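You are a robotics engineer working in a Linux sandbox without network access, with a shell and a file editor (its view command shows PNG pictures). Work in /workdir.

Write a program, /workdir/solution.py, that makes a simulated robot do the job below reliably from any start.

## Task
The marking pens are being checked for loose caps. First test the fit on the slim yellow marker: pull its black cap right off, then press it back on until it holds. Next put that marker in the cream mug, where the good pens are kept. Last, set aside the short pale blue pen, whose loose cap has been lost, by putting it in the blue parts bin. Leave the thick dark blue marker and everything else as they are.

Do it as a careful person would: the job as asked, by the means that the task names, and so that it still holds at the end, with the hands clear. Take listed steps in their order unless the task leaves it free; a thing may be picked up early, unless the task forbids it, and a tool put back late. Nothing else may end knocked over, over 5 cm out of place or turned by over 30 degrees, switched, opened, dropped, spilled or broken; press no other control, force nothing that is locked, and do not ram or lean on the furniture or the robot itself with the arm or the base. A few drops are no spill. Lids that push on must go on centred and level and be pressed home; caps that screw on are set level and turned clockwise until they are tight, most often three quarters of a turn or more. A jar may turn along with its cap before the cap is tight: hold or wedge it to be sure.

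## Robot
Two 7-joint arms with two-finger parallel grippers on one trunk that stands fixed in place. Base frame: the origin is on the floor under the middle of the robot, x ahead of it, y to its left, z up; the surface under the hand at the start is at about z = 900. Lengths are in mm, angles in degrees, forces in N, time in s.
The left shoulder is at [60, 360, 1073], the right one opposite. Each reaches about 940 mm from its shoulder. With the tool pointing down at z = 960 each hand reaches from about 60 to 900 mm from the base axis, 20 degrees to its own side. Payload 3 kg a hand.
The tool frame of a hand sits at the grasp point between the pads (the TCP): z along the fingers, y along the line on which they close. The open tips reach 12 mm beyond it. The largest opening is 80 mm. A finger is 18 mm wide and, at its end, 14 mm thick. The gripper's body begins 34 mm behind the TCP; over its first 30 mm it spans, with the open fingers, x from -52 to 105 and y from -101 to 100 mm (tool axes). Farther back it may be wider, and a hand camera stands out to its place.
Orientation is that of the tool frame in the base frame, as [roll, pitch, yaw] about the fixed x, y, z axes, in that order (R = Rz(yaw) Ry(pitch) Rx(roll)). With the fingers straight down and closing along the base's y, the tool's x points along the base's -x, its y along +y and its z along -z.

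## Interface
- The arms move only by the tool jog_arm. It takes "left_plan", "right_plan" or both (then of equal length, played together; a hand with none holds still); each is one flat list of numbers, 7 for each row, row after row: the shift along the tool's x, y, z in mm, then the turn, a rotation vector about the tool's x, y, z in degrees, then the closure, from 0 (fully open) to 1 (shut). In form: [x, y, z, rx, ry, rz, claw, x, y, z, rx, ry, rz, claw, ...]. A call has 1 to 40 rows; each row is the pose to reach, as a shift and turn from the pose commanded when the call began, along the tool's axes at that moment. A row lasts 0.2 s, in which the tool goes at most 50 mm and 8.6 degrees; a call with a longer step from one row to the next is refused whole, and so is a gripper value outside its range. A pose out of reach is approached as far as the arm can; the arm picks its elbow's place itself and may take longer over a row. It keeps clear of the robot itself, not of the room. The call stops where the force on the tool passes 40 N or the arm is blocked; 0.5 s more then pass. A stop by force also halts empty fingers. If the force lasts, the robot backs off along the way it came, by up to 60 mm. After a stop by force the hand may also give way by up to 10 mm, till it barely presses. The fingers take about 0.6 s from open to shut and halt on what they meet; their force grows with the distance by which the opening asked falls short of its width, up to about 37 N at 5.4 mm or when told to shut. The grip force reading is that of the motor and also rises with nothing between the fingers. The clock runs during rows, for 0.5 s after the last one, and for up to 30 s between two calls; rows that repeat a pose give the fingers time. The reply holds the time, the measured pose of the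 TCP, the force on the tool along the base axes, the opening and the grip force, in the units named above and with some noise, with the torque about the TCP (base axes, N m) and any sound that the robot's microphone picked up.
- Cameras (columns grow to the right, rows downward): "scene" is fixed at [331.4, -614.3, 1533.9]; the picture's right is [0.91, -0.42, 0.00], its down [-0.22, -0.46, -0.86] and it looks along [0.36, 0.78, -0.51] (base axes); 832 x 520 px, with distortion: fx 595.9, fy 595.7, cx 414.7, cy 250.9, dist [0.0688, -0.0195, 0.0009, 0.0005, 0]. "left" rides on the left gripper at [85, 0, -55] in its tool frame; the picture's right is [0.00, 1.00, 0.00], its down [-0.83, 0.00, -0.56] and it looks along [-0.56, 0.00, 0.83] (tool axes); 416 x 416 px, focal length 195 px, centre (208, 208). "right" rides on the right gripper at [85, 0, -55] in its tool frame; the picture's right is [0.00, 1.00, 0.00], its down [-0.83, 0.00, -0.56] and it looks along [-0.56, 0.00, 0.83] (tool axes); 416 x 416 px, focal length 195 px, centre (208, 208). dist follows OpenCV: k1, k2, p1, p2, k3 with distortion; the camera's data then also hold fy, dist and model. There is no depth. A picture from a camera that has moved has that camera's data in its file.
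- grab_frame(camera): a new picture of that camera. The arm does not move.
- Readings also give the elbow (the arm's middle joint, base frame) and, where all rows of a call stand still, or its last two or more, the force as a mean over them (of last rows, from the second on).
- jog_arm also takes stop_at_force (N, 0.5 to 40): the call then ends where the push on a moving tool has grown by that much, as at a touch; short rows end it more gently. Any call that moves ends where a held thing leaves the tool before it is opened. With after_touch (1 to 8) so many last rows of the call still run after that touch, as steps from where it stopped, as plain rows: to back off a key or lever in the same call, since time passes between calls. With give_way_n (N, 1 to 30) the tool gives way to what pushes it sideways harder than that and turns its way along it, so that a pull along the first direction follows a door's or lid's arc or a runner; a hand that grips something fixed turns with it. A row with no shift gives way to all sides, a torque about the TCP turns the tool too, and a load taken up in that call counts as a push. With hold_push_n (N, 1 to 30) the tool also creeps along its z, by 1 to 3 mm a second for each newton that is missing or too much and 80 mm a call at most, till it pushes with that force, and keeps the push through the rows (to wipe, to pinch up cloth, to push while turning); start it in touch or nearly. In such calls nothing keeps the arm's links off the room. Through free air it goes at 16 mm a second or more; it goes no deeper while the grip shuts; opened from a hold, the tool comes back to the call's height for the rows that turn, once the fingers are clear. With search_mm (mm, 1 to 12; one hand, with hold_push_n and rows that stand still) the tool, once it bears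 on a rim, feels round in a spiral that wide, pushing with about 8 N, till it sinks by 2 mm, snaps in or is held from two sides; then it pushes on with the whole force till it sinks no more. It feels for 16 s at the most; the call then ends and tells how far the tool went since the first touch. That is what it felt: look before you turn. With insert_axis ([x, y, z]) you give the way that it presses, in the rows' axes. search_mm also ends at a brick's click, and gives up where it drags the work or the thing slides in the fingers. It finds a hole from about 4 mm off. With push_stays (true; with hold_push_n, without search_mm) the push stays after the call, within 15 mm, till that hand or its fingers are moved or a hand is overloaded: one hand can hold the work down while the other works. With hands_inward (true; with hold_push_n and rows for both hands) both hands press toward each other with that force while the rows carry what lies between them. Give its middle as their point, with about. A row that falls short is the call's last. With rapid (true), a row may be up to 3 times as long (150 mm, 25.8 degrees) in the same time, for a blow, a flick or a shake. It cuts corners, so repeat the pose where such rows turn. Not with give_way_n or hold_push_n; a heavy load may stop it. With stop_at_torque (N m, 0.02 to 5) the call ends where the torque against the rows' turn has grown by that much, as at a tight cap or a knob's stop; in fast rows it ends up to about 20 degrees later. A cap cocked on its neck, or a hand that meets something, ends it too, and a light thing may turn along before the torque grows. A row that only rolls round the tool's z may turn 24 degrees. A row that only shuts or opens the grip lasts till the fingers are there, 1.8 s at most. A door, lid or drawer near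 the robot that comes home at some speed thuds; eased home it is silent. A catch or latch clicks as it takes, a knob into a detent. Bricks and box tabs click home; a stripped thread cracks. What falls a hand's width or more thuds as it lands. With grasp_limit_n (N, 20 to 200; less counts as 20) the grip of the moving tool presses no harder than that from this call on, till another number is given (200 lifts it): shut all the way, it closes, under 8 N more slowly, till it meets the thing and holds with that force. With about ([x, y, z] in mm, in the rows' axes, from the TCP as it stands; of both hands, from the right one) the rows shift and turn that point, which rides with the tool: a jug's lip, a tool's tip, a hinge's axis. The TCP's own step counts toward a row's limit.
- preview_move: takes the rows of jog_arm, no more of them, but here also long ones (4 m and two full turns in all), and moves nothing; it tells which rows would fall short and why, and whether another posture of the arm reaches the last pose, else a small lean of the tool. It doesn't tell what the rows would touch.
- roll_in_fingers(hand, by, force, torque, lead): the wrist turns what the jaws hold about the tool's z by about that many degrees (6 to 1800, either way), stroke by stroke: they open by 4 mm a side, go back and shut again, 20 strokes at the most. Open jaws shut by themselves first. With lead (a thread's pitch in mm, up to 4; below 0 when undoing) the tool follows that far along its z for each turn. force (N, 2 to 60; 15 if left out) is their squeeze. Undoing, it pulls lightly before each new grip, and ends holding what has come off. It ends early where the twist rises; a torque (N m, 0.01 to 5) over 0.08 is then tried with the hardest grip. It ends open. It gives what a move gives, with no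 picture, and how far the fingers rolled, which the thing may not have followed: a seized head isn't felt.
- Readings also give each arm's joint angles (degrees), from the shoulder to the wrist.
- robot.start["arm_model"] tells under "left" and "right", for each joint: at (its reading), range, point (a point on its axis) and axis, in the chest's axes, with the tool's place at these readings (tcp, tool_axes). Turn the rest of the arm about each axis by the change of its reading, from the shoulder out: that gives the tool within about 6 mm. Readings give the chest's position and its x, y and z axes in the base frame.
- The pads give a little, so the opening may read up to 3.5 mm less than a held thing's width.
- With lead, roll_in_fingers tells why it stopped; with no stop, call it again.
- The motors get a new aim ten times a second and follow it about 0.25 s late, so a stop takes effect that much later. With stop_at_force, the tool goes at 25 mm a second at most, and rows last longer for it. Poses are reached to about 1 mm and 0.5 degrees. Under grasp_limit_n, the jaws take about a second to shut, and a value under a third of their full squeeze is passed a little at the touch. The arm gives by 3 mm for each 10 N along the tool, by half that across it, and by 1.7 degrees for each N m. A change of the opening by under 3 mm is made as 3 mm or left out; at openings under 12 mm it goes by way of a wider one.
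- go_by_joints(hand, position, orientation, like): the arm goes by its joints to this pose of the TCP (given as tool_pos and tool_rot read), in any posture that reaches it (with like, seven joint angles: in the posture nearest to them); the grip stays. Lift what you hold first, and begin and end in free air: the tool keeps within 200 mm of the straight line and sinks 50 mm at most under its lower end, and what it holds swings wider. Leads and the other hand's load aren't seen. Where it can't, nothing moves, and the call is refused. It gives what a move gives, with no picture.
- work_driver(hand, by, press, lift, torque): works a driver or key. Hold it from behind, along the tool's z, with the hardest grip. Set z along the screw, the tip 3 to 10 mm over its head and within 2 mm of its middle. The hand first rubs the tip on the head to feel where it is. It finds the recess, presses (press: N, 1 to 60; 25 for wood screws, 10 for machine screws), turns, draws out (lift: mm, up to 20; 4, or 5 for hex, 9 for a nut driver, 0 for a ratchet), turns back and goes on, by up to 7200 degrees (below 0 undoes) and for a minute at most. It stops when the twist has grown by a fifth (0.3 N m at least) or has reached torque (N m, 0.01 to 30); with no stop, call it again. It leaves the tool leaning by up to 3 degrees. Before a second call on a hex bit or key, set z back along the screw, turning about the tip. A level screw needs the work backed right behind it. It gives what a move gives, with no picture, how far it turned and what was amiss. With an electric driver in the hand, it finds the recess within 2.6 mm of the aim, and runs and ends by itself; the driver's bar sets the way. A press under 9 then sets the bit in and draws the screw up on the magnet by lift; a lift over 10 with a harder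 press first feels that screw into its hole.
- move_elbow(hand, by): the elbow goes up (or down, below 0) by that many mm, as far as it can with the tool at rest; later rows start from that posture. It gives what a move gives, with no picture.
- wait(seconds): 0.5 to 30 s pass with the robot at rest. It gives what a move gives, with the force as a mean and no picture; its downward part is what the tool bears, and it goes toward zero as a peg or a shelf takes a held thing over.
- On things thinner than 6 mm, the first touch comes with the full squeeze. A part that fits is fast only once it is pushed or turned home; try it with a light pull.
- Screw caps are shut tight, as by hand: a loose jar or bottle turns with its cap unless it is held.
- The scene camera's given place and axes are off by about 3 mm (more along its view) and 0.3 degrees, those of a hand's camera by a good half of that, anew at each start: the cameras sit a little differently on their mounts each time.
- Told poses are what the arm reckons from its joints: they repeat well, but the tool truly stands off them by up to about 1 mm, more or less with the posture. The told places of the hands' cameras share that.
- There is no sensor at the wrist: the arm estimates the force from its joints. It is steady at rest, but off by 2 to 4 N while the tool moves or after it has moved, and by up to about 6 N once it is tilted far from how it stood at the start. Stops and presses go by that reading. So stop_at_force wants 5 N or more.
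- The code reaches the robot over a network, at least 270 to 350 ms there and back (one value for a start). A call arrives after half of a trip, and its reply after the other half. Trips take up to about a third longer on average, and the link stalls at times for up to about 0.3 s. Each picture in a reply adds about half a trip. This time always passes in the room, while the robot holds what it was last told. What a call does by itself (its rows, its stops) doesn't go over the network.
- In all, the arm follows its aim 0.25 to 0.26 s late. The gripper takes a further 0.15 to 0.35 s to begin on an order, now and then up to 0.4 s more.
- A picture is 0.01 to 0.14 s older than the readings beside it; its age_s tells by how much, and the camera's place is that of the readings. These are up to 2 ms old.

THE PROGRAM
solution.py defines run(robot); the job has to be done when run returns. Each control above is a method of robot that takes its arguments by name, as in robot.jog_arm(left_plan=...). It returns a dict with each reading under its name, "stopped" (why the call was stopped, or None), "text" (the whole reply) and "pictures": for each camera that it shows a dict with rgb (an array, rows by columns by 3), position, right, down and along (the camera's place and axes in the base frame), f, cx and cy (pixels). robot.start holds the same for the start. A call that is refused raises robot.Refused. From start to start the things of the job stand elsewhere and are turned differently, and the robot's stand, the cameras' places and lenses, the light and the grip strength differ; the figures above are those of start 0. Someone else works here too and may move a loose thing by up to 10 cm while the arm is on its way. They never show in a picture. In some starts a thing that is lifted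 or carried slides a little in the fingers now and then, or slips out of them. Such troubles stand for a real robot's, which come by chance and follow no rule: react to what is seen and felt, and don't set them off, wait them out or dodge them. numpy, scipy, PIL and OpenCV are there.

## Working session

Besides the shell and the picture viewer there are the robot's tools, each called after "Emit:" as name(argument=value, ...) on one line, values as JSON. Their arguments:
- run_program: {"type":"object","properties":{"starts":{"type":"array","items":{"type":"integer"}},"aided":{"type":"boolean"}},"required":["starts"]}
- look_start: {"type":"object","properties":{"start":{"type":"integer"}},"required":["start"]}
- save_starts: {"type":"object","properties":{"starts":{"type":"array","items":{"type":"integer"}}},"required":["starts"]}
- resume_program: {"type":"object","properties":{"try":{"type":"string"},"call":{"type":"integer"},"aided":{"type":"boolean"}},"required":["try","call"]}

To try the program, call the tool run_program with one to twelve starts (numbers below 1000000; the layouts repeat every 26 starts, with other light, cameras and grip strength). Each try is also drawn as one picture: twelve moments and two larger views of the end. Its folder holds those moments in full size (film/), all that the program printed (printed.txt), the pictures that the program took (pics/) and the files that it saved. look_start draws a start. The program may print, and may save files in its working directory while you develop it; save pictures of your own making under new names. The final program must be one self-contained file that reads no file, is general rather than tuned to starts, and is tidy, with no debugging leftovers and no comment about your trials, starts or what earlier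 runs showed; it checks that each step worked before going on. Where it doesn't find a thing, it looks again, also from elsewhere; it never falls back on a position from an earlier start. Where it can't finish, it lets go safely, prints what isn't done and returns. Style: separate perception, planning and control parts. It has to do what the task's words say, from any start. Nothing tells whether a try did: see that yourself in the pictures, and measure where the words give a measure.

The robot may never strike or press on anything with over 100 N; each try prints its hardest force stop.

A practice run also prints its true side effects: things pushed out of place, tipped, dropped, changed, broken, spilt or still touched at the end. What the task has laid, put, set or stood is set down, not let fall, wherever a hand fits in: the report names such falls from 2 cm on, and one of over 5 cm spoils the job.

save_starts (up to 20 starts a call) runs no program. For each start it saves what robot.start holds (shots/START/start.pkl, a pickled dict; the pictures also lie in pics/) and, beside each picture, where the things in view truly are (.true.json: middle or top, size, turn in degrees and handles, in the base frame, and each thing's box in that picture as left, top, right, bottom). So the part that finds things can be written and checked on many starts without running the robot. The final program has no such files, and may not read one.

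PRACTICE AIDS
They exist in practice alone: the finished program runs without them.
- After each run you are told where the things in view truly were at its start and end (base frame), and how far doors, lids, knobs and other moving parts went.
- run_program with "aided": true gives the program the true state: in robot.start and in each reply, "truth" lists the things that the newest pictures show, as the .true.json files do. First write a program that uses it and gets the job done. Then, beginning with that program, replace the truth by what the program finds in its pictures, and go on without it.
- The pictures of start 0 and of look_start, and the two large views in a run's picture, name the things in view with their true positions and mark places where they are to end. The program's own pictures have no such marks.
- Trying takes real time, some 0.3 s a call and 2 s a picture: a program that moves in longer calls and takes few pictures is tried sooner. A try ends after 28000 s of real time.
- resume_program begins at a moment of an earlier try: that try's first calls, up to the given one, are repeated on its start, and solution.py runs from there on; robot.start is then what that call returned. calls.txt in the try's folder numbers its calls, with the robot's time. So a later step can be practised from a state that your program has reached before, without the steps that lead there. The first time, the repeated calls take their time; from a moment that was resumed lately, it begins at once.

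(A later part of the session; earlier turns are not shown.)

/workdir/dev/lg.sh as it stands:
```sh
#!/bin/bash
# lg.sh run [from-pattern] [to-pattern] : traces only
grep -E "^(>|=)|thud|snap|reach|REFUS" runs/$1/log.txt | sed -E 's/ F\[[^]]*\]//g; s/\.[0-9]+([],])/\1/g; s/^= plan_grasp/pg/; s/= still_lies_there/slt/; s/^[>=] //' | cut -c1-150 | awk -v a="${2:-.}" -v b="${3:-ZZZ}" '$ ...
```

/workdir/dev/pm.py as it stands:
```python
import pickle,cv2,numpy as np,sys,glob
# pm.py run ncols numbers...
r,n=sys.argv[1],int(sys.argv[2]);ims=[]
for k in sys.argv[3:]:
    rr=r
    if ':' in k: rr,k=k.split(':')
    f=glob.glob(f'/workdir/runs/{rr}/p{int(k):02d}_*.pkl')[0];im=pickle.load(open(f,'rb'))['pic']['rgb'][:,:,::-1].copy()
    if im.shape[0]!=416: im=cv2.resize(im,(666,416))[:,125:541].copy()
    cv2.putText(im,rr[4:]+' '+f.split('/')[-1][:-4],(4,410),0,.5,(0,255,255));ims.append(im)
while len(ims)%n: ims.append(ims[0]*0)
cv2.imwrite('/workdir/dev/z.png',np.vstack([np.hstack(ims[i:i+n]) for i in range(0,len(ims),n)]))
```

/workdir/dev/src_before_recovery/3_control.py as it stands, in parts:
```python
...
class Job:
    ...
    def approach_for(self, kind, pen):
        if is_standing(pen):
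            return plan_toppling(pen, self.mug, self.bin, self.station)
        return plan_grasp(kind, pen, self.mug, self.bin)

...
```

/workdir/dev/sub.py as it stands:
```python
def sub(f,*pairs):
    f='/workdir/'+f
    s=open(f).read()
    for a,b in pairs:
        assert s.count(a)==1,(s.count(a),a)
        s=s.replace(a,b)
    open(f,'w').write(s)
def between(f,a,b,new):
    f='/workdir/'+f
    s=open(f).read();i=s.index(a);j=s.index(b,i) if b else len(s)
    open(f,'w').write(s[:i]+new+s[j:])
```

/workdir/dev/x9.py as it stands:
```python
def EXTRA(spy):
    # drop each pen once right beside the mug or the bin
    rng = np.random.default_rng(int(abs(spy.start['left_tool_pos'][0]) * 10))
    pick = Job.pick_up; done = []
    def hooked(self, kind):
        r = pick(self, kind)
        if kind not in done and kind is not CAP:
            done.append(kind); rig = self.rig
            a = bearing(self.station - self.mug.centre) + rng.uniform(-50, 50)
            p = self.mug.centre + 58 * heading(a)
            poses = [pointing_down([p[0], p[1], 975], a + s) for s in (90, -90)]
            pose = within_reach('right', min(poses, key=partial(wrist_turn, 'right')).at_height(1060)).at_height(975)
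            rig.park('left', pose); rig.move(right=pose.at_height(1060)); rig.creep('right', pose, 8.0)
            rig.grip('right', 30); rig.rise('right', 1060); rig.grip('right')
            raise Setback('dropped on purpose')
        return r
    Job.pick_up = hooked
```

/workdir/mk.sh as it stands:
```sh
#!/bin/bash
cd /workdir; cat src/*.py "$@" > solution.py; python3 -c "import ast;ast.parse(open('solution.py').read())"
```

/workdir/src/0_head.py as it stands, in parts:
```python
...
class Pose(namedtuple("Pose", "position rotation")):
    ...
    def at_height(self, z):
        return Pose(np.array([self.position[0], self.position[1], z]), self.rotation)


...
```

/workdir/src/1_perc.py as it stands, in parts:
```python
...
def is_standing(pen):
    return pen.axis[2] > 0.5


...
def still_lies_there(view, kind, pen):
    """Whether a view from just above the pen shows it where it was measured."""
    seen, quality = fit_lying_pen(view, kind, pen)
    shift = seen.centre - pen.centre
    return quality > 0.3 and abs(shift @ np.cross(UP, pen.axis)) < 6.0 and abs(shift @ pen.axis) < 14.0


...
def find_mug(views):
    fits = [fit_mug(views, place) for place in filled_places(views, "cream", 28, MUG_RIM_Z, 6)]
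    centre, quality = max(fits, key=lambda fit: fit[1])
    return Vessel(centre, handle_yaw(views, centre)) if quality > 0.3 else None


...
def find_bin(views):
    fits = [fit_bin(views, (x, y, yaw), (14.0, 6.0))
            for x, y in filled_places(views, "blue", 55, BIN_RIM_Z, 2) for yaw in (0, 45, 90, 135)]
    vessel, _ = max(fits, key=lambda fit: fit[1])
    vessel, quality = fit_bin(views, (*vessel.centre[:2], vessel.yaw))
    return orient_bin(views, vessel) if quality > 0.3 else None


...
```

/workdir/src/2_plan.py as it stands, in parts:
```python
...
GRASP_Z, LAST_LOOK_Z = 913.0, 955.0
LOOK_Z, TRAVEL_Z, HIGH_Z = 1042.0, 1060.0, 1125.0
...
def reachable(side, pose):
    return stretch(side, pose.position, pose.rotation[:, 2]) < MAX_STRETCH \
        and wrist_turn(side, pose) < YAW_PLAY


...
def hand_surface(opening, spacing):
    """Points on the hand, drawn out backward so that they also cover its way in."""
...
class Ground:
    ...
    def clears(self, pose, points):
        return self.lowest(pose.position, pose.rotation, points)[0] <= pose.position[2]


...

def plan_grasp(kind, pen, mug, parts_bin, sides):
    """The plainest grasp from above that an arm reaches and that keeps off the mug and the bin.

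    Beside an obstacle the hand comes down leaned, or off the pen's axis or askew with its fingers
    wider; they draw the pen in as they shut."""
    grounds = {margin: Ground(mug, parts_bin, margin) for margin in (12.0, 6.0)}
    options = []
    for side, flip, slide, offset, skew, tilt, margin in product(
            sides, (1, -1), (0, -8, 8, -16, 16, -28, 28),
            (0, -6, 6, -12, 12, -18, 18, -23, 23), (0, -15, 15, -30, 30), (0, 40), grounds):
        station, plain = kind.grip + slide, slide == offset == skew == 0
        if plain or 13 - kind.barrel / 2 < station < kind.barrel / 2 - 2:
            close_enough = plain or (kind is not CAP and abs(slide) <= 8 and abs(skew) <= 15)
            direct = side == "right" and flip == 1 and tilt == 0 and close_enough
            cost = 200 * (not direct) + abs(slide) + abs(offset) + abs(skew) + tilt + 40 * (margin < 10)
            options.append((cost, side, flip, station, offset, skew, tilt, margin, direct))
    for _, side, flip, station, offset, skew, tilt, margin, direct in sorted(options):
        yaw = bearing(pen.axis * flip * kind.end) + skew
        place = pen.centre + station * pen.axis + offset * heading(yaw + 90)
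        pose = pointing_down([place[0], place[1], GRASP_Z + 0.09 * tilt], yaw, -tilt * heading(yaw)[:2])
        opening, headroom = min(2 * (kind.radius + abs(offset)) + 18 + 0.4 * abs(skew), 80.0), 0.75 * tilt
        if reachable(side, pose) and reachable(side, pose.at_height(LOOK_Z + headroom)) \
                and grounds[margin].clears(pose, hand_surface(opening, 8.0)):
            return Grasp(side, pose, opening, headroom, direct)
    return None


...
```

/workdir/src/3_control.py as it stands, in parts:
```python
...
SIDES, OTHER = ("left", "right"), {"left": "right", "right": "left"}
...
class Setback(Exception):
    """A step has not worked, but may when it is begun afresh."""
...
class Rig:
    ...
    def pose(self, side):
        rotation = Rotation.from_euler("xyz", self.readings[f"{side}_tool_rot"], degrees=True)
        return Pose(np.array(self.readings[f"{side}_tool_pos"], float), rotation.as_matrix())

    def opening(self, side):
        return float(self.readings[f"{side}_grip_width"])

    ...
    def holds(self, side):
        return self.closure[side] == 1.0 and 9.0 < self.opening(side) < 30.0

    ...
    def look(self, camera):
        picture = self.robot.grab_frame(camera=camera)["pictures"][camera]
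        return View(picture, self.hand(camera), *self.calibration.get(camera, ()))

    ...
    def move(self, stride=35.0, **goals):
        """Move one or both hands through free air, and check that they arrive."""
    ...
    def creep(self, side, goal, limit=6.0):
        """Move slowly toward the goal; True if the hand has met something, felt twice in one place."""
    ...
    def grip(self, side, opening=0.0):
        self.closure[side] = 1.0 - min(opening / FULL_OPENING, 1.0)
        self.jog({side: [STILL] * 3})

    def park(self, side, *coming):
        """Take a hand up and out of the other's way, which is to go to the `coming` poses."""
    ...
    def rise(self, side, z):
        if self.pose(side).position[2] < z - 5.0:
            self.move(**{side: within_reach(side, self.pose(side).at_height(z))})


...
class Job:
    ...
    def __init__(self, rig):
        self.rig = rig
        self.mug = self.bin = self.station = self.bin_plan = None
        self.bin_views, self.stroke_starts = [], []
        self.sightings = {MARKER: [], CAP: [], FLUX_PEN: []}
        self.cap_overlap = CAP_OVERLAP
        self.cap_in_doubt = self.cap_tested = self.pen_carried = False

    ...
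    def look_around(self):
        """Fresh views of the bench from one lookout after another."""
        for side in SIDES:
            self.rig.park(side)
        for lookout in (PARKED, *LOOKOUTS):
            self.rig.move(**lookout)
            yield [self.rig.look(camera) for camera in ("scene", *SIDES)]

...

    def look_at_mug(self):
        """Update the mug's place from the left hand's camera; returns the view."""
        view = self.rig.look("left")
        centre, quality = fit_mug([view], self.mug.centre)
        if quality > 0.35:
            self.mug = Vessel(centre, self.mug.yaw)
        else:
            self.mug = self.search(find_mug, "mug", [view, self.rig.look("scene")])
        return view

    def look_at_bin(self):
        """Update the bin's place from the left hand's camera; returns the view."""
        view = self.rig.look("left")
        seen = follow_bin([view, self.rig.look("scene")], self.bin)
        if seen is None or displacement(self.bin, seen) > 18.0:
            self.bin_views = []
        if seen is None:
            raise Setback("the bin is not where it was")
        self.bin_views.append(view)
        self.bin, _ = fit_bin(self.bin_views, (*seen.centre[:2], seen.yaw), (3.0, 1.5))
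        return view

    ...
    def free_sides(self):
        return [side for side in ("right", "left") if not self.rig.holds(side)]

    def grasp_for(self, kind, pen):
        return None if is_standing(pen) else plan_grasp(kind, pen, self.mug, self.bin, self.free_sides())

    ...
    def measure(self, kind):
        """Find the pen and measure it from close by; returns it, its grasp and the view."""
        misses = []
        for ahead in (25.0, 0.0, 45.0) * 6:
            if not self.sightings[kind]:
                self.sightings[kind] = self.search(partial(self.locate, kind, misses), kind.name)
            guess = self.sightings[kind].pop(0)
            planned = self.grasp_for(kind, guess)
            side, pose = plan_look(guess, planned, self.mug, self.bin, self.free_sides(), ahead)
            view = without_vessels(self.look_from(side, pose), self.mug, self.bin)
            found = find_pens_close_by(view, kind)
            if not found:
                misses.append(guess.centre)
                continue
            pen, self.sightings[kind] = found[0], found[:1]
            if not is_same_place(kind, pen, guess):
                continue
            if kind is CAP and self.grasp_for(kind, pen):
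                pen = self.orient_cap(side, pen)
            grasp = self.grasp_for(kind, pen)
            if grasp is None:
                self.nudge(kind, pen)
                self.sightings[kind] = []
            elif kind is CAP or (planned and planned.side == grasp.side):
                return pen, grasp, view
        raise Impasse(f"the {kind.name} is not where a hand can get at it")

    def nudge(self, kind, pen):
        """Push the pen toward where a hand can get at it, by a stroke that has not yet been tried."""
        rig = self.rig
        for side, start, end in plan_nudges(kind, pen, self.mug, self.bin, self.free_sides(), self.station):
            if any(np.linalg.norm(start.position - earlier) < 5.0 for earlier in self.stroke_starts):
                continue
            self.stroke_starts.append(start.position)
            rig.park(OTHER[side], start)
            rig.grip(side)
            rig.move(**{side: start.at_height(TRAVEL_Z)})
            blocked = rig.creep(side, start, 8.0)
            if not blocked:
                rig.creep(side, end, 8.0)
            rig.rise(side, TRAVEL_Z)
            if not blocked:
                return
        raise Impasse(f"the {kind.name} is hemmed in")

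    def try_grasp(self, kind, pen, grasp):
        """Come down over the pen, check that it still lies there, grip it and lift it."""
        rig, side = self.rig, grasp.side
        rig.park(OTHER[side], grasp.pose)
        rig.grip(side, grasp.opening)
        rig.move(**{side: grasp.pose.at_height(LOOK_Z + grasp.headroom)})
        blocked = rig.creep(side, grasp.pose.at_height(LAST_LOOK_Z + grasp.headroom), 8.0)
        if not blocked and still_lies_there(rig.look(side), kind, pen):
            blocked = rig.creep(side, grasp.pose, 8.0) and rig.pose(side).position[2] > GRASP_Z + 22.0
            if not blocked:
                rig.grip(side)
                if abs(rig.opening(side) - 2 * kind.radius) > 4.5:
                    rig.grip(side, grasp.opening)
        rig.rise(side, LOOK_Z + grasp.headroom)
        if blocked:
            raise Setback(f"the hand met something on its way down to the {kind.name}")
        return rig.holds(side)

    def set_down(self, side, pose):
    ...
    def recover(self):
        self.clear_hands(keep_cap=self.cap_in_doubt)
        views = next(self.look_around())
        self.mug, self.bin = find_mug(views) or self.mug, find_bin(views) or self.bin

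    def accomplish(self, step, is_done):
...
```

```bash
cd /workdir; for r in 033_start5 033_start11 033_start2; do echo $r; dev/lg.sh $r | cut -c1-1700; done; python3 dev/pm.py 033_start5 4 8 9 10 033_start11:20 033_start11:21 033_start11:44 033_start11:45 033_start2:36
```

```text
033_start5
look_at_mug mug [644,170] bin [848,81,-6]|present|measure|pg right [586,62,913,25] 35 True pen [592,64]|pg right [592,60,913,24] 35 True pen [598,62]|try_grasp|slt True|16 t35 l[479,300,1259] w80.0 R[651,113,1007] w30.2  heard: thud|recover|clear_hands|present|measure|pg None|pg None|nudge|clear_hands
033_start11
look_at_mug mug [617,326] bin [831,19,-89]|present|measure|pg right [582,-31,913,23] 35 True pen [587,-28]|pg right [591,-38,913,24] 35 True pen [596,-36]|try_grasp|slt True|recover|clear_hands|present|measure|pg None|pg left [548,295,916,-177] 47 False pen [568,285]|pg left [548,295,916,-177] 47 False pen [568,285]|pg None|nudge|pg left [573,245,916,-65] 47 False pen [562,253]|pg left [576,245,916,-65] 47 False pen [565,253]|try_grasp|slt True|measure|pg left [576,245,916,-65] 47 False pen [565,253]|pg left [577,245,916,-65] 47 False pen [566,253]|try_grasp|slt True|measure|pg left [577,245,916,-65] 47 False pen [566,253]|pg left [577,245,916,-64] 47 False pen [565,253]|try_grasp|slt True|measure|pg left [577,245,916,-64] 47 False pen [565,253]|pg left [568,238,916,-53] 65 False pen [566,254]|try_grasp|slt True|recover|clear_hands|present|measure|pg left [577,245,916,-53] 41 False pen [566,254]|pg left [577,245,916,-54] 41 False pen [567,253]|try_grasp|slt True|measure|pg left [577,245,916,-54] 41 False pen [567,253]|pg left [577,245,916,-54] 41 False pen [567,253]|try_grasp|slt True|measure|pg left [577,245,916,-54] 41 False pen [567,253]|pg left [578,245,916,-53] 41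 False pen [567,253]|try_grasp|slt True|measure|pg left [578,245,916,-53] 41 False pen [567,253]|pg left [578,245,916,-54] 41 False pen [567,253]|try_grasp|slt True|measure|pg left [578,245,916,-54] 41 False pen [567,253]|pg left [578,245,916,-53] 41 False pen [567,254]|try_grasp|slt True|measure|pg left [578,245,916,-53] 41 False pen [567,254]|pg left [578,245,916,-54] 41 False pen [567,253]|try_grasp|slt True|measure|pg left [578,245,916,-54] 41 False pen [567,253]|pg left [578,245,916,-54] 41 False pen [5
033_start2
look_at_mug mug [557,135] bin [818,101,-6]|present|measure|pg right [601,-11,913,22] 80 True pen [597,12]|pg right [594,-14,913,24] 80 True pen [597,11]|try_grasp|slt True|recover|clear_hands|present|measure|pg right [596,-7,913,39] 77 True pen [597,11]|pg right [580,-21,913,19] 35 True pen [585,-19]|pg right [580,-20,913,19] 35 True pen [586,-18]|try_grasp|slt True|35 t68 l[419,489,1259] w80.1 R[517,92,1007] w30.5  heard: thud|recover|clear_hands|present|measure|pg None|pg None|nudge|pg None|pg None|nudge|pg None|pg None|nudge|pg None|pg None|nudge|pg None|pg None|nudge|pg None|pg None|nudge|clear_hands
```

View /workdir/dev/z.png

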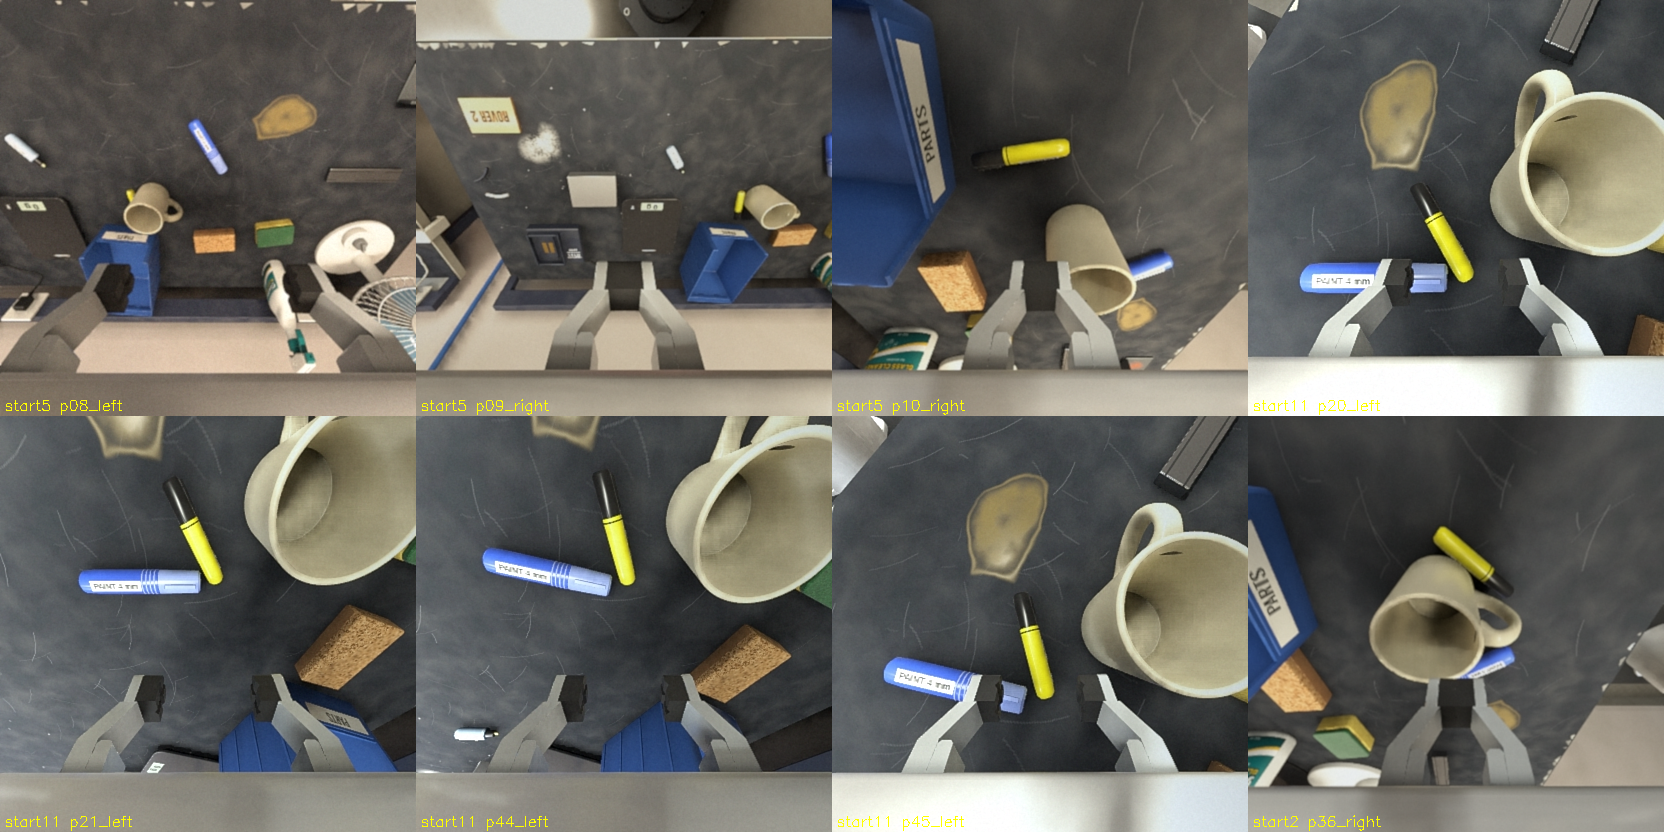

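```bash
cd /workdir; sed -n 1,24p runs/033_start2/log.txt | cut -c1-190; echo; sed -n 1,22p runs/032_start2/log.txt | cut -c1-190 | tail -14
```

```text
1 t6 L[560.4,130.2,1124.8] F[1,1,1] w80.1 r[541,-257.2,1331.5] F[0,0,-1] w80.1  
2 PIC p01_left 
= look_at_mug mug [557.3,135.1] bin [818.5,101.5,-6.6]
> present
> measure
= plan_grasp right [601.1,-11.2,913,22.5] 80 True pen [597.9,12.4]
go_by_joints left [-10,-24,14,115,6,89,3]
3 t8 l[480,300,1260.4] F[0,0,-0] w80.1 r[540.9,-257,1331.7] F[1,0,-2] w80.1  
4 t11 l[479.8,300.3,1260.3] F[-0,-0,0] w80.1 R[624.5,-1.7,1044.9] F[-1,0,-2] w80.1  
5 PIC p02_right 
= plan_grasp right [594.3,-14.8,913,24.9] 80 True pen [597.3,11.9]
> try_grasp
6 t14 l[480,300.3,1260.1] F[0,-0,0] w80.1 R[624.4,-1.8,1044.9] F[-0,-0,-2] w80.1  
7 t14 l[480.3,300.5,1259.7] F[0,0,0] w80.1 R[594.8,-14.7,1041.7] F[2,2,-1] w80.1  
8 t19 l[479.9,300.1,1260] F[0,-0,0] w80.1 R[593.8,-14.8,955] F[0,-0,-1] w80.1  
9 PIC p03_right 
= still_lies_there True
10 t22 l[479.9,300.2,1260] F[0,-0,0] w80.1 R[594.1,-15.2,912.6] F[-1,1,0] w80.1  
11 t24 l[480,300.1,1260] F[0,-0,0] w80.1 R[594.1,-15.3,913.3] F[-0,-0,-1] w18.2  
12 t26 l[479.9,300,1260.3] F[-0,-0,0] w80.1 R[594.6,-15.3,1038.1] F[1,0,-2] w0.0 STOP 
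> recover
> clear_hands
13 t27 l[480.3,300,1260.1] F[0,-0,0] w80.1 R[594.5,-15.5,1097.9] F[0,1,-2] w0.0  
14 t28 l[480.3,300.1,1260.1] F[0,-0,0] w80.1 R[594.3,-14.9,1124.7] F[0,-1,-2] w0.0  

4 t14 l[480.7,299.3,1260.1] F[-1,-1,0] w80.1 R[624.4,-1,1045.1] F[-2,0,-0] w80.1  
5 PIC p02_right 
= plan_grasp right [594.4,-14.8,913,25.5] 80 True pen [597.2,12]
> try_grasp
6 t16 l[480.9,299.5,1259.8] F[-1,-1,0] w80.1 R[624.4,-1.2,1045.2] F[-1,1,-0] w80.1  
7 t17 l[481.5,299.6,1259.4] F[-0,-0,-0] w80.1 R[594.8,-16.5,1040.9] F[1,1,-2] w80.1  
8 t21 l[480.7,299.3,1259.8] F[-1,0,0] w80.1 R[593.5,-14.1,956.1] F[1,-0,-1] w80.1  
9 PIC p03_right 
= still_lies_there True
10 t25 l[480.8,299.3,1259.7] F[-1,1,-0] w80.1 R[594.8,-14.8,912.6] F[0,1,-1] w80.1  
11 t27 l[480.8,299.2,1259.7] F[-1,0,-0] w80.1 R[594.7,-14.8,912.5] F[0,0,-0] w18.2  
12 t29 l[481,299.2,1259.7] F[-0,1,0] w80.1 R[594.6,-14.4,1042.6] F[1,-0,-2] w17.9  
go_by_joints left [-34,-31,10,121,5,90,-25]
13 t30 l[420.5,489.7,1259.8] F[0,2,0] w80.1 r[594.4,-14,1042.4] F[0,-1,-3] w17.4  
```

```bash
cd /workdir; python3 - <<'E'
import sys; sys.path.insert(0,'dev')
from sub import *
sub('src/2_plan.py',
("def plan_grasp(kind, pen, mug, parts_bin, sides):",'''def is_among(pose, places):
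    return any(np.linalg.norm(pose.position - place) < 7.0 for place in places)


def plan_grasp(kind, pen, mug, parts_bin, sides, tried):'''),
("wider; they draw the pen in as they shut.","wider; they draw the pen in as they shut. Places that have been tried in vain are left out."),
("""        if reachable(side, pose) and reachable(side, pose.at_height(LOOK_Z + headroom)) \\
                and grounds[margin].clears(pose, hand_surface(opening, 8.0)):""","""        if reachable(side, pose) and reachable(side, pose.at_height(LOOK_Z + headroom)) \\
                and grounds[margin].clears(pose, hand_surface(opening, 8.0)) and not is_among(pose, tried):"""))
sub('src/3_control.py',
("self.bin_views, self.stroke_starts = [], []","self.bin_views = []\n        self.tried = []  # places on the bench from which a grasp has failed or a stroke has begun"),
("""        return None if is_standing(pen) else plan_grasp(kind, pen, self.mug, self.bin, self.free_sides())""",
"""        if is_standing(pen):
            return None
        return plan_grasp(kind, pen, self.mug, self.bin, self.free_sides(), self.tried)"""),
("""            if any(np.linalg.norm(start.position - earlier) < 5.0 for earlier in self.stroke_starts):
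                continue
            self.stroke_starts.append(start.position)
""","""            if is_among(start, self.tried):
                continue
            self.tried.append(start.position)
"""),
("""            if grasp is None:
                self.nudge(kind, pen)
                self.sightings[kind] = []
""","""            if grasp is None:
                self.look_at_vessels()
                if self.grasp_for(kind, pen) is None:
                    self.nudge(kind, pen)
                    self.sightings[kind] = []
"""),
("""                if abs(rig.opening(side) - 2 * kind.radius) > 4.5:
                    rig.grip(side, grasp.opening)
""","""                if abs(rig.opening(side) - 2 * kind.radius) > 4.5:
                    rig.grip(side, grasp.opening)
                    self.tried.append(grasp.pose.position)
"""),
("""        views = next(self.look_around())
        self.mug, self.bin = find_mug(views) or self.mug, find_bin(views) or self.bin
""","""        self.look_at_vessels()
"""),
("""    def look_at_mug(self):""","""    def look_at_vessels(self):
        views = next(self.look_around())
        self.mug, self.bin = find_mug(views) or self.mug, find_bin(views) or self.bin

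    def look_at_mug(self):"""))
E
grep -n "plan_grasp(" src/* dev/x*.py dev/wrap.py; awk 'length>110{print FILENAME": "FNR}' src/*; ./mk.sh dev/wrap.py dev/x9.py
```

```text
src/2_plan.py:169:def plan_grasp(kind, pen, mug, parts_bin, sides, tried):
src/3_control.py:320:        return plan_grasp(kind, pen, self.mug, self.bin, self.free_sides(), self.tried)
dev/x5.py:20:            g = plan_grasp(kind, Pen(np.array(t['centre']), heading(t['yaw']) * flip), job.mug, job.bin)
```

Emit:
run_program(starts=[5,11,17], aided=true)

```text
start 5: the program ran to its end; ended at 115 s after 58 calls; force stops 0; side effects: none; picture: runs/034_start5/film.png
truly, at the start (base frame, mm): bullet marker middle [610.0, 68.0, 908.0], turned -90.0 degrees; mug middle [646.0, 186.0, 947.0], turned 82.0 degrees; flux pen middle [532.0, -79.0, 910.0], turned -67.0 degrees; parts bin middle [852.0, 80.0, 962.0], turned -97.0 degrees; paint marker cap middle [555.0, 323.0, 912.0], turned -136.0 degrees; paint marker middle [517.0, 299.0, 912.0], turned -91.0 degrees; spray bottle trigger middle [883.0, 510.0, 1125.0], turned to -0.0 degrees (shut 0.0, open 20.0); sanding block middle [780.0, 320.0, 915.0], turned -85.0 degrees; aluminium block middle [610.0, -290.0, 915.0], turned -90.0 degrees; sponge middle [750.0, 480.0, 916.0]; kitchen scale tare button middle [664.0, -185.0, 919.0], slid to -0.0 (shut 0.0, open 2.0); desk fan vanes middle [787.0, 714.0, 1165.0], turned to 0.0 degrees (shut 0.0, open 180.0); bullet marker cap middle [642.0, 83.0, 908.0], turned -134.0 degrees; spray bottle middle [920.0, 510.0, 1035.0], turned 0.0 degrees
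truly, at the end (base frame, mm): bullet marker middle [687.0, 124.0, 908.0], turned -107.0 degrees; mug middle [646.0, 186.0, 947.0], turned 82.0 degrees; flux pen middle [532.0, -79.0, 910.0], turned -67.0 degrees; parts bin middle [852.0, 80.0, 962.0], turned -97.0 degrees; paint marker middle [517.0, 299.0, 912.0], turned -91.0 degrees; paint marker cap middle [555.0, 323.0, 912.0], turned -136.0 degrees; aluminium block middle [610.0, -290.0, 915.0], turned -90.0 degrees
truly, parts that move: spray bottle trigger turns from 0 (shut) to 20 (open) degrees: -0 at the start, -0 to -0 on the way, -0 at the end; kitchen scale tare button slides from 0 (shut) to 2 (open) mm: -0 at the start, -0 to -0 on the way, -0 at the end; desk fan vanes turns from 0 (shut) to 180 (open) degrees: 0 at the start, 0 to 0 on the way, 0 at the end
Setback: dropped on purpose.
Stopping, because the yellow marker is hemmed in.
Not done: test the marker's cap and put the marker in the mug; put the pale blue pen in the bin.
time 113.1 pics 20

start 11: the program ran to its end; ended at 627 s after 328 calls; force stops 0; side effects: flux pen was let fall 5 cm into its place; picture: runs/034_start11/film.png
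truly, at the start (base frame, mm): bullet marker middle [610.0, -32.0, 908.0], turned -90.0 degrees; mug middle [605.0, 339.0, 947.0], turned 129.0 degrees; flux pen middle [532.0, -179.0, 910.0], turned -67.0 degrees; parts bin middle [832.0, 18.0, 962.0], turned -180.0 degrees; spray bottle trigger middle [883.0, 410.0, 1125.0], turned to -0.0 degrees (shut 0.0, open 20.0); desk fan vanes middle [787.0, 614.0, 1165.0], turned to 0.0 degrees (shut 0.0, open 180.0); paint marker cap middle [555.0, 223.0, 912.0], turned -136.0 degrees; sponge middle [750.0, 380.0, 916.0]; kitchen scale tare button middle [664.0, -285.0, 919.0], slid to -0.0 (shut 0.0, open 2.0); paint marker middle [517.0, 199.0, 912.0], turned -91.0 degrees; sanding block middle [780.0, 220.0, 915.0], turned -85.0 degrees; aluminium block middle [610.0, -390.0, 915.0], turned -90.0 degrees; spray bottle middle [920.0, 410.0, 1035.0], turned 0.0 degrees
truly, at the end (base frame, mm): bullet marker middle [616.0, 327.0, 951.0], turned -45.0 degrees; mug middle [605.0, 339.0, 947.0], turned 129.0 degrees; flux pen middle [581.0, 200.0, 910.0], turned 139.0 degrees; parts bin middle [832.0, 18.0, 962.0], turned -180.0 degrees; bullet marker cap middle [616.0, 327.0, 986.0], turned -45.0 degrees; paint marker cap middle [550.0, 224.0, 912.0], turned -132.0 degrees; paint marker middle [514.0, 197.0, 912.0], turned -87.0 degrees; spray bottle trigger middle [883.0, 410.0, 1125.0], turned to -0.0 degrees (shut 0.0, open 20.0); guide rail middle [580.0, 550.0, 907.0], turned -90.0 degrees; sponge middle [750.0, 380.0, 916.0]
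truly, parts that move: spray bottle trigger turns from 0 (shut) to 20 (open) degrees: -0 at the start, -0 to -0 on the way, -0 at the end; desk fan vanes turns from 0 (shut) to 180 (open) degrees: 0 at the start, 0 to 0 on the way, 0 at the end; kitchen scale tare button slides from 0 (shut) to 2 (open) mm: -0 at the start, -0 to -0 on the way, -0 at the end; desk fan speed dial turns from 0 (shut) to 120 (open) degrees: 0 at the start, 0 to 0 on the way, 0 at the end
Setback: dropped on purpose.
Setback: dropped on purpose.
Setback: the hand met something on its way down to the pale blue pen.
Setback: the hand met something on its way down to the pale blue pen.
Setback: the hand met something on its way down to the pale blue pen.
Setback: the hand met something on its way down to the pale blue pen.
Setback: the hand met something on its way down to the pale blue pen.
Setback: the hand met something on its way down to the pale blue pen.
Setback: the hand met something on its way down to the pale blue pen.
Setback: the hand met something on its way down to the pale blue pen.
Setback: the hand met something on its way down to the pale blue pen.
Setback: the hand met something on its way down to the pale blue pen.
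Setback: the hand met something on its way down to the pale blue pen.
Stopping, because there were too many setbacks.
Not done: put the pale blue pen in the bin.
time 625.6 pics 86

start 17: the program ran to its end; ended at 528 s after 260 calls; force stops 0; side effects: none; picture: runs/034_start17/film.png
truly, at the start (base frame, mm): bullet marker middle [610.0, -32.0, 908.0], turned -90.0 degrees; mug middle [482.0, 322.0, 947.0], turned -159.0 degrees; flux pen middle [532.0, -179.0, 910.0], turned -67.0 degrees; parts bin middle [818.0, 19.0, 962.0], turned -120.0 degrees; paint marker cap middle [555.0, 223.0, 912.0], turned -136.0 degrees; paint marker middle [517.0, 199.0, 912.0], turned -91.0 degrees; spray bottle trigger middle [883.0, 410.0, 1125.0], turned to -0.0 degrees (shut 0.0, open 20.0); sanding block middle [780.0, 220.0, 915.0], turned -85.0 degrees; sponge middle [750.0, 380.0, 916.0]; kitchen scale tare button middle [664.0, -285.0, 919.0], slid to -0.0 (shut 0.0, open 2.0); aluminium block middle [610.0, -390.0, 915.0], turned -90.0 degrees; bullet marker cap middle [642.0, -17.0, 908.0], turned -134.0 degrees; desk fan vanes middle [787.0, 614.0, 1165.0], turned to 0.0 degrees (shut 0.0, open 180.0); kitchen scale middle [750.0, -230.0, 909.0], turned -90.0 degrees; spray bottle middle [920.0, 410.0, 1035.0], turned 0.0 degrees; guide rail middle [580.0, 550.0, 907.0], turned -90.0 degrees
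truly, at the end (base frame, mm): bullet marker middle [509.0, 232.0, 908.0], turned 87.0 degrees; mug middle [482.0, 322.0, 947.0], turned -159.0 degrees; flux pen middle [532.0, -179.0, 910.0], turned -67.0 degrees; parts bin middle [818.0, 19.0, 962.0], turned -120.0 degrees; bullet marker cap middle [473.0, 234.0, 908.0], turned 87.0 degrees; paint marker middle [519.0, 192.0, 912.0], turned -99.0 degrees; paint marker cap middle [559.0, 210.0, 912.0], turned -144.0 degrees; spray bottle trigger middle [883.0, 410.0, 1125.0], turned to -0.0 degrees (shut 0.0, open 20.0); guide rail middle [580.0, 550.0, 907.0], turned -90.0 degrees; sponge middle [750.0, 380.0, 916.0]; desk fan vanes middle [787.0, 614.0, 1165.0], turned to 0.0 degrees (shut 0.0, open 180.0)
truly, parts that move: spray bottle trigger turns from 0 (shut) to 20 (open) degrees: -0 at the start, -0 to -0 on the way, -0 at the end; kitchen scale tare button slides from 0 (shut) to 2 (open) mm: -0 at the start, -0 to -0 on the way, -0 at the end; desk fan vanes turns from 0 (shut) to 180 (open) degrees: 0 at the start, 0 to 0 on the way, 0 at the end; desk fan speed dial turns from 0 (shut) to 120 (open) degrees: 0 at the start, 0 to 0 on the way, 0 at the end
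Setback: dropped on purpose.
Setback: the hand met something on its way down to the yellow marker.
Setback: the hand met something on its way down to the yellow marker.
Setback: the hand met something on its way down to the yellow marker.
Setback: the hand met something on its way down to the yellow marker.
Setback: the hand met something on its way down to the yellow marker.
Setback: the hand met something on its way down to the yellow marker.
Setback: the hand met something on its way down to the yellow marker.
Setback: the hand met something on its way down to the yellow marker.
Setback: the hand met something on its way down to the yellow marker.
Setback: the hand met something on its way down to the yellow marker.
Setback: the hand met something on its way down to the yellow marker.
Stopping, because there were too many setbacks.
Not done: test the marker's cap and put the marker in the mug; put the pale blue pen in the bin.
time 525.6 pics 76
```

```bash
cd /workdir; python3 - <<'E'
import sys; sys.path.insert(0,'dev')
from sub import *
between('src/3_control.py',"    def try_grasp(","    def set_down(",'''    def try_grasp(self, kind, pen, grasp):
        """Come down over the pen, check that it still lies there, grip it and lift it."""
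        rig, side = self.rig, grasp.side
        rig.park(OTHER[side], grasp.pose)
        rig.grip(side, grasp.opening)
        rig.move(**{side: grasp.pose.at_height(LOOK_Z + grasp.headroom)})
        blocked = rig.creep(side, grasp.pose.at_height(LAST_LOOK_Z + grasp.headroom), 8.0)
        if not blocked and still_lies_there(rig.look(side), kind, pen):
            blocked = rig.creep(side, grasp.pose, 8.0) and rig.pose(side).position[2] > GRASP_Z + 16.0
            if not blocked:
                rig.grip(side)
            if blocked or abs(rig.opening(side) - 2 * kind.radius) > 4.5:
                rig.grip(side, grasp.opening)
                self.tried.append(grasp.pose.position)
        rig.rise(side, LOOK_Z + grasp.headroom)
        if blocked:
            raise Setback(f"the hand met something on its way down to the {kind.name}")
        return rig.holds(side)

''')
E
grep -h -B1 -A2 "STOP" runs/034_start17/log.txt | grep -E "STOP" | cut -c1-150 | tail -4; grep -n "22.0" src/3_control.py; git -C /workdir status 2>/dev/null | head -1
```

```text
234 t479 L[517.7,224.1,936.5] F[1,2,2] w59.2 r[440.1,-210.1,1319.9] F[0,1,0] w0.0 STOP 
235 t480 L[517.6,224.1,936.5] F[1,1,1] w59.2 r[440.1,-210.1,1319.9] F[-0,1,0] w0.0 STOP 
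251 t513 L[522.1,229.2,936.6] F[1,1,1] w47.2 r[440.2,-210.1,1319.9] F[0,0,1] w0.0 STOP 
252 t515 L[522.2,229.1,936.7] F[0,1,0] w47.2 r[440.1,-210,1319.9] F[0,1,2] w0.0 STOP 
444:        rig.move(left=left_at(-22.0))
```

```bash
cd /workdir; sed -i 's/> GRASP_Z + 16.0/> GRASP_Z + 22.0/' src/3_control.py; ./mk.sh dev/wrap.py
```

```text
(no output)
```

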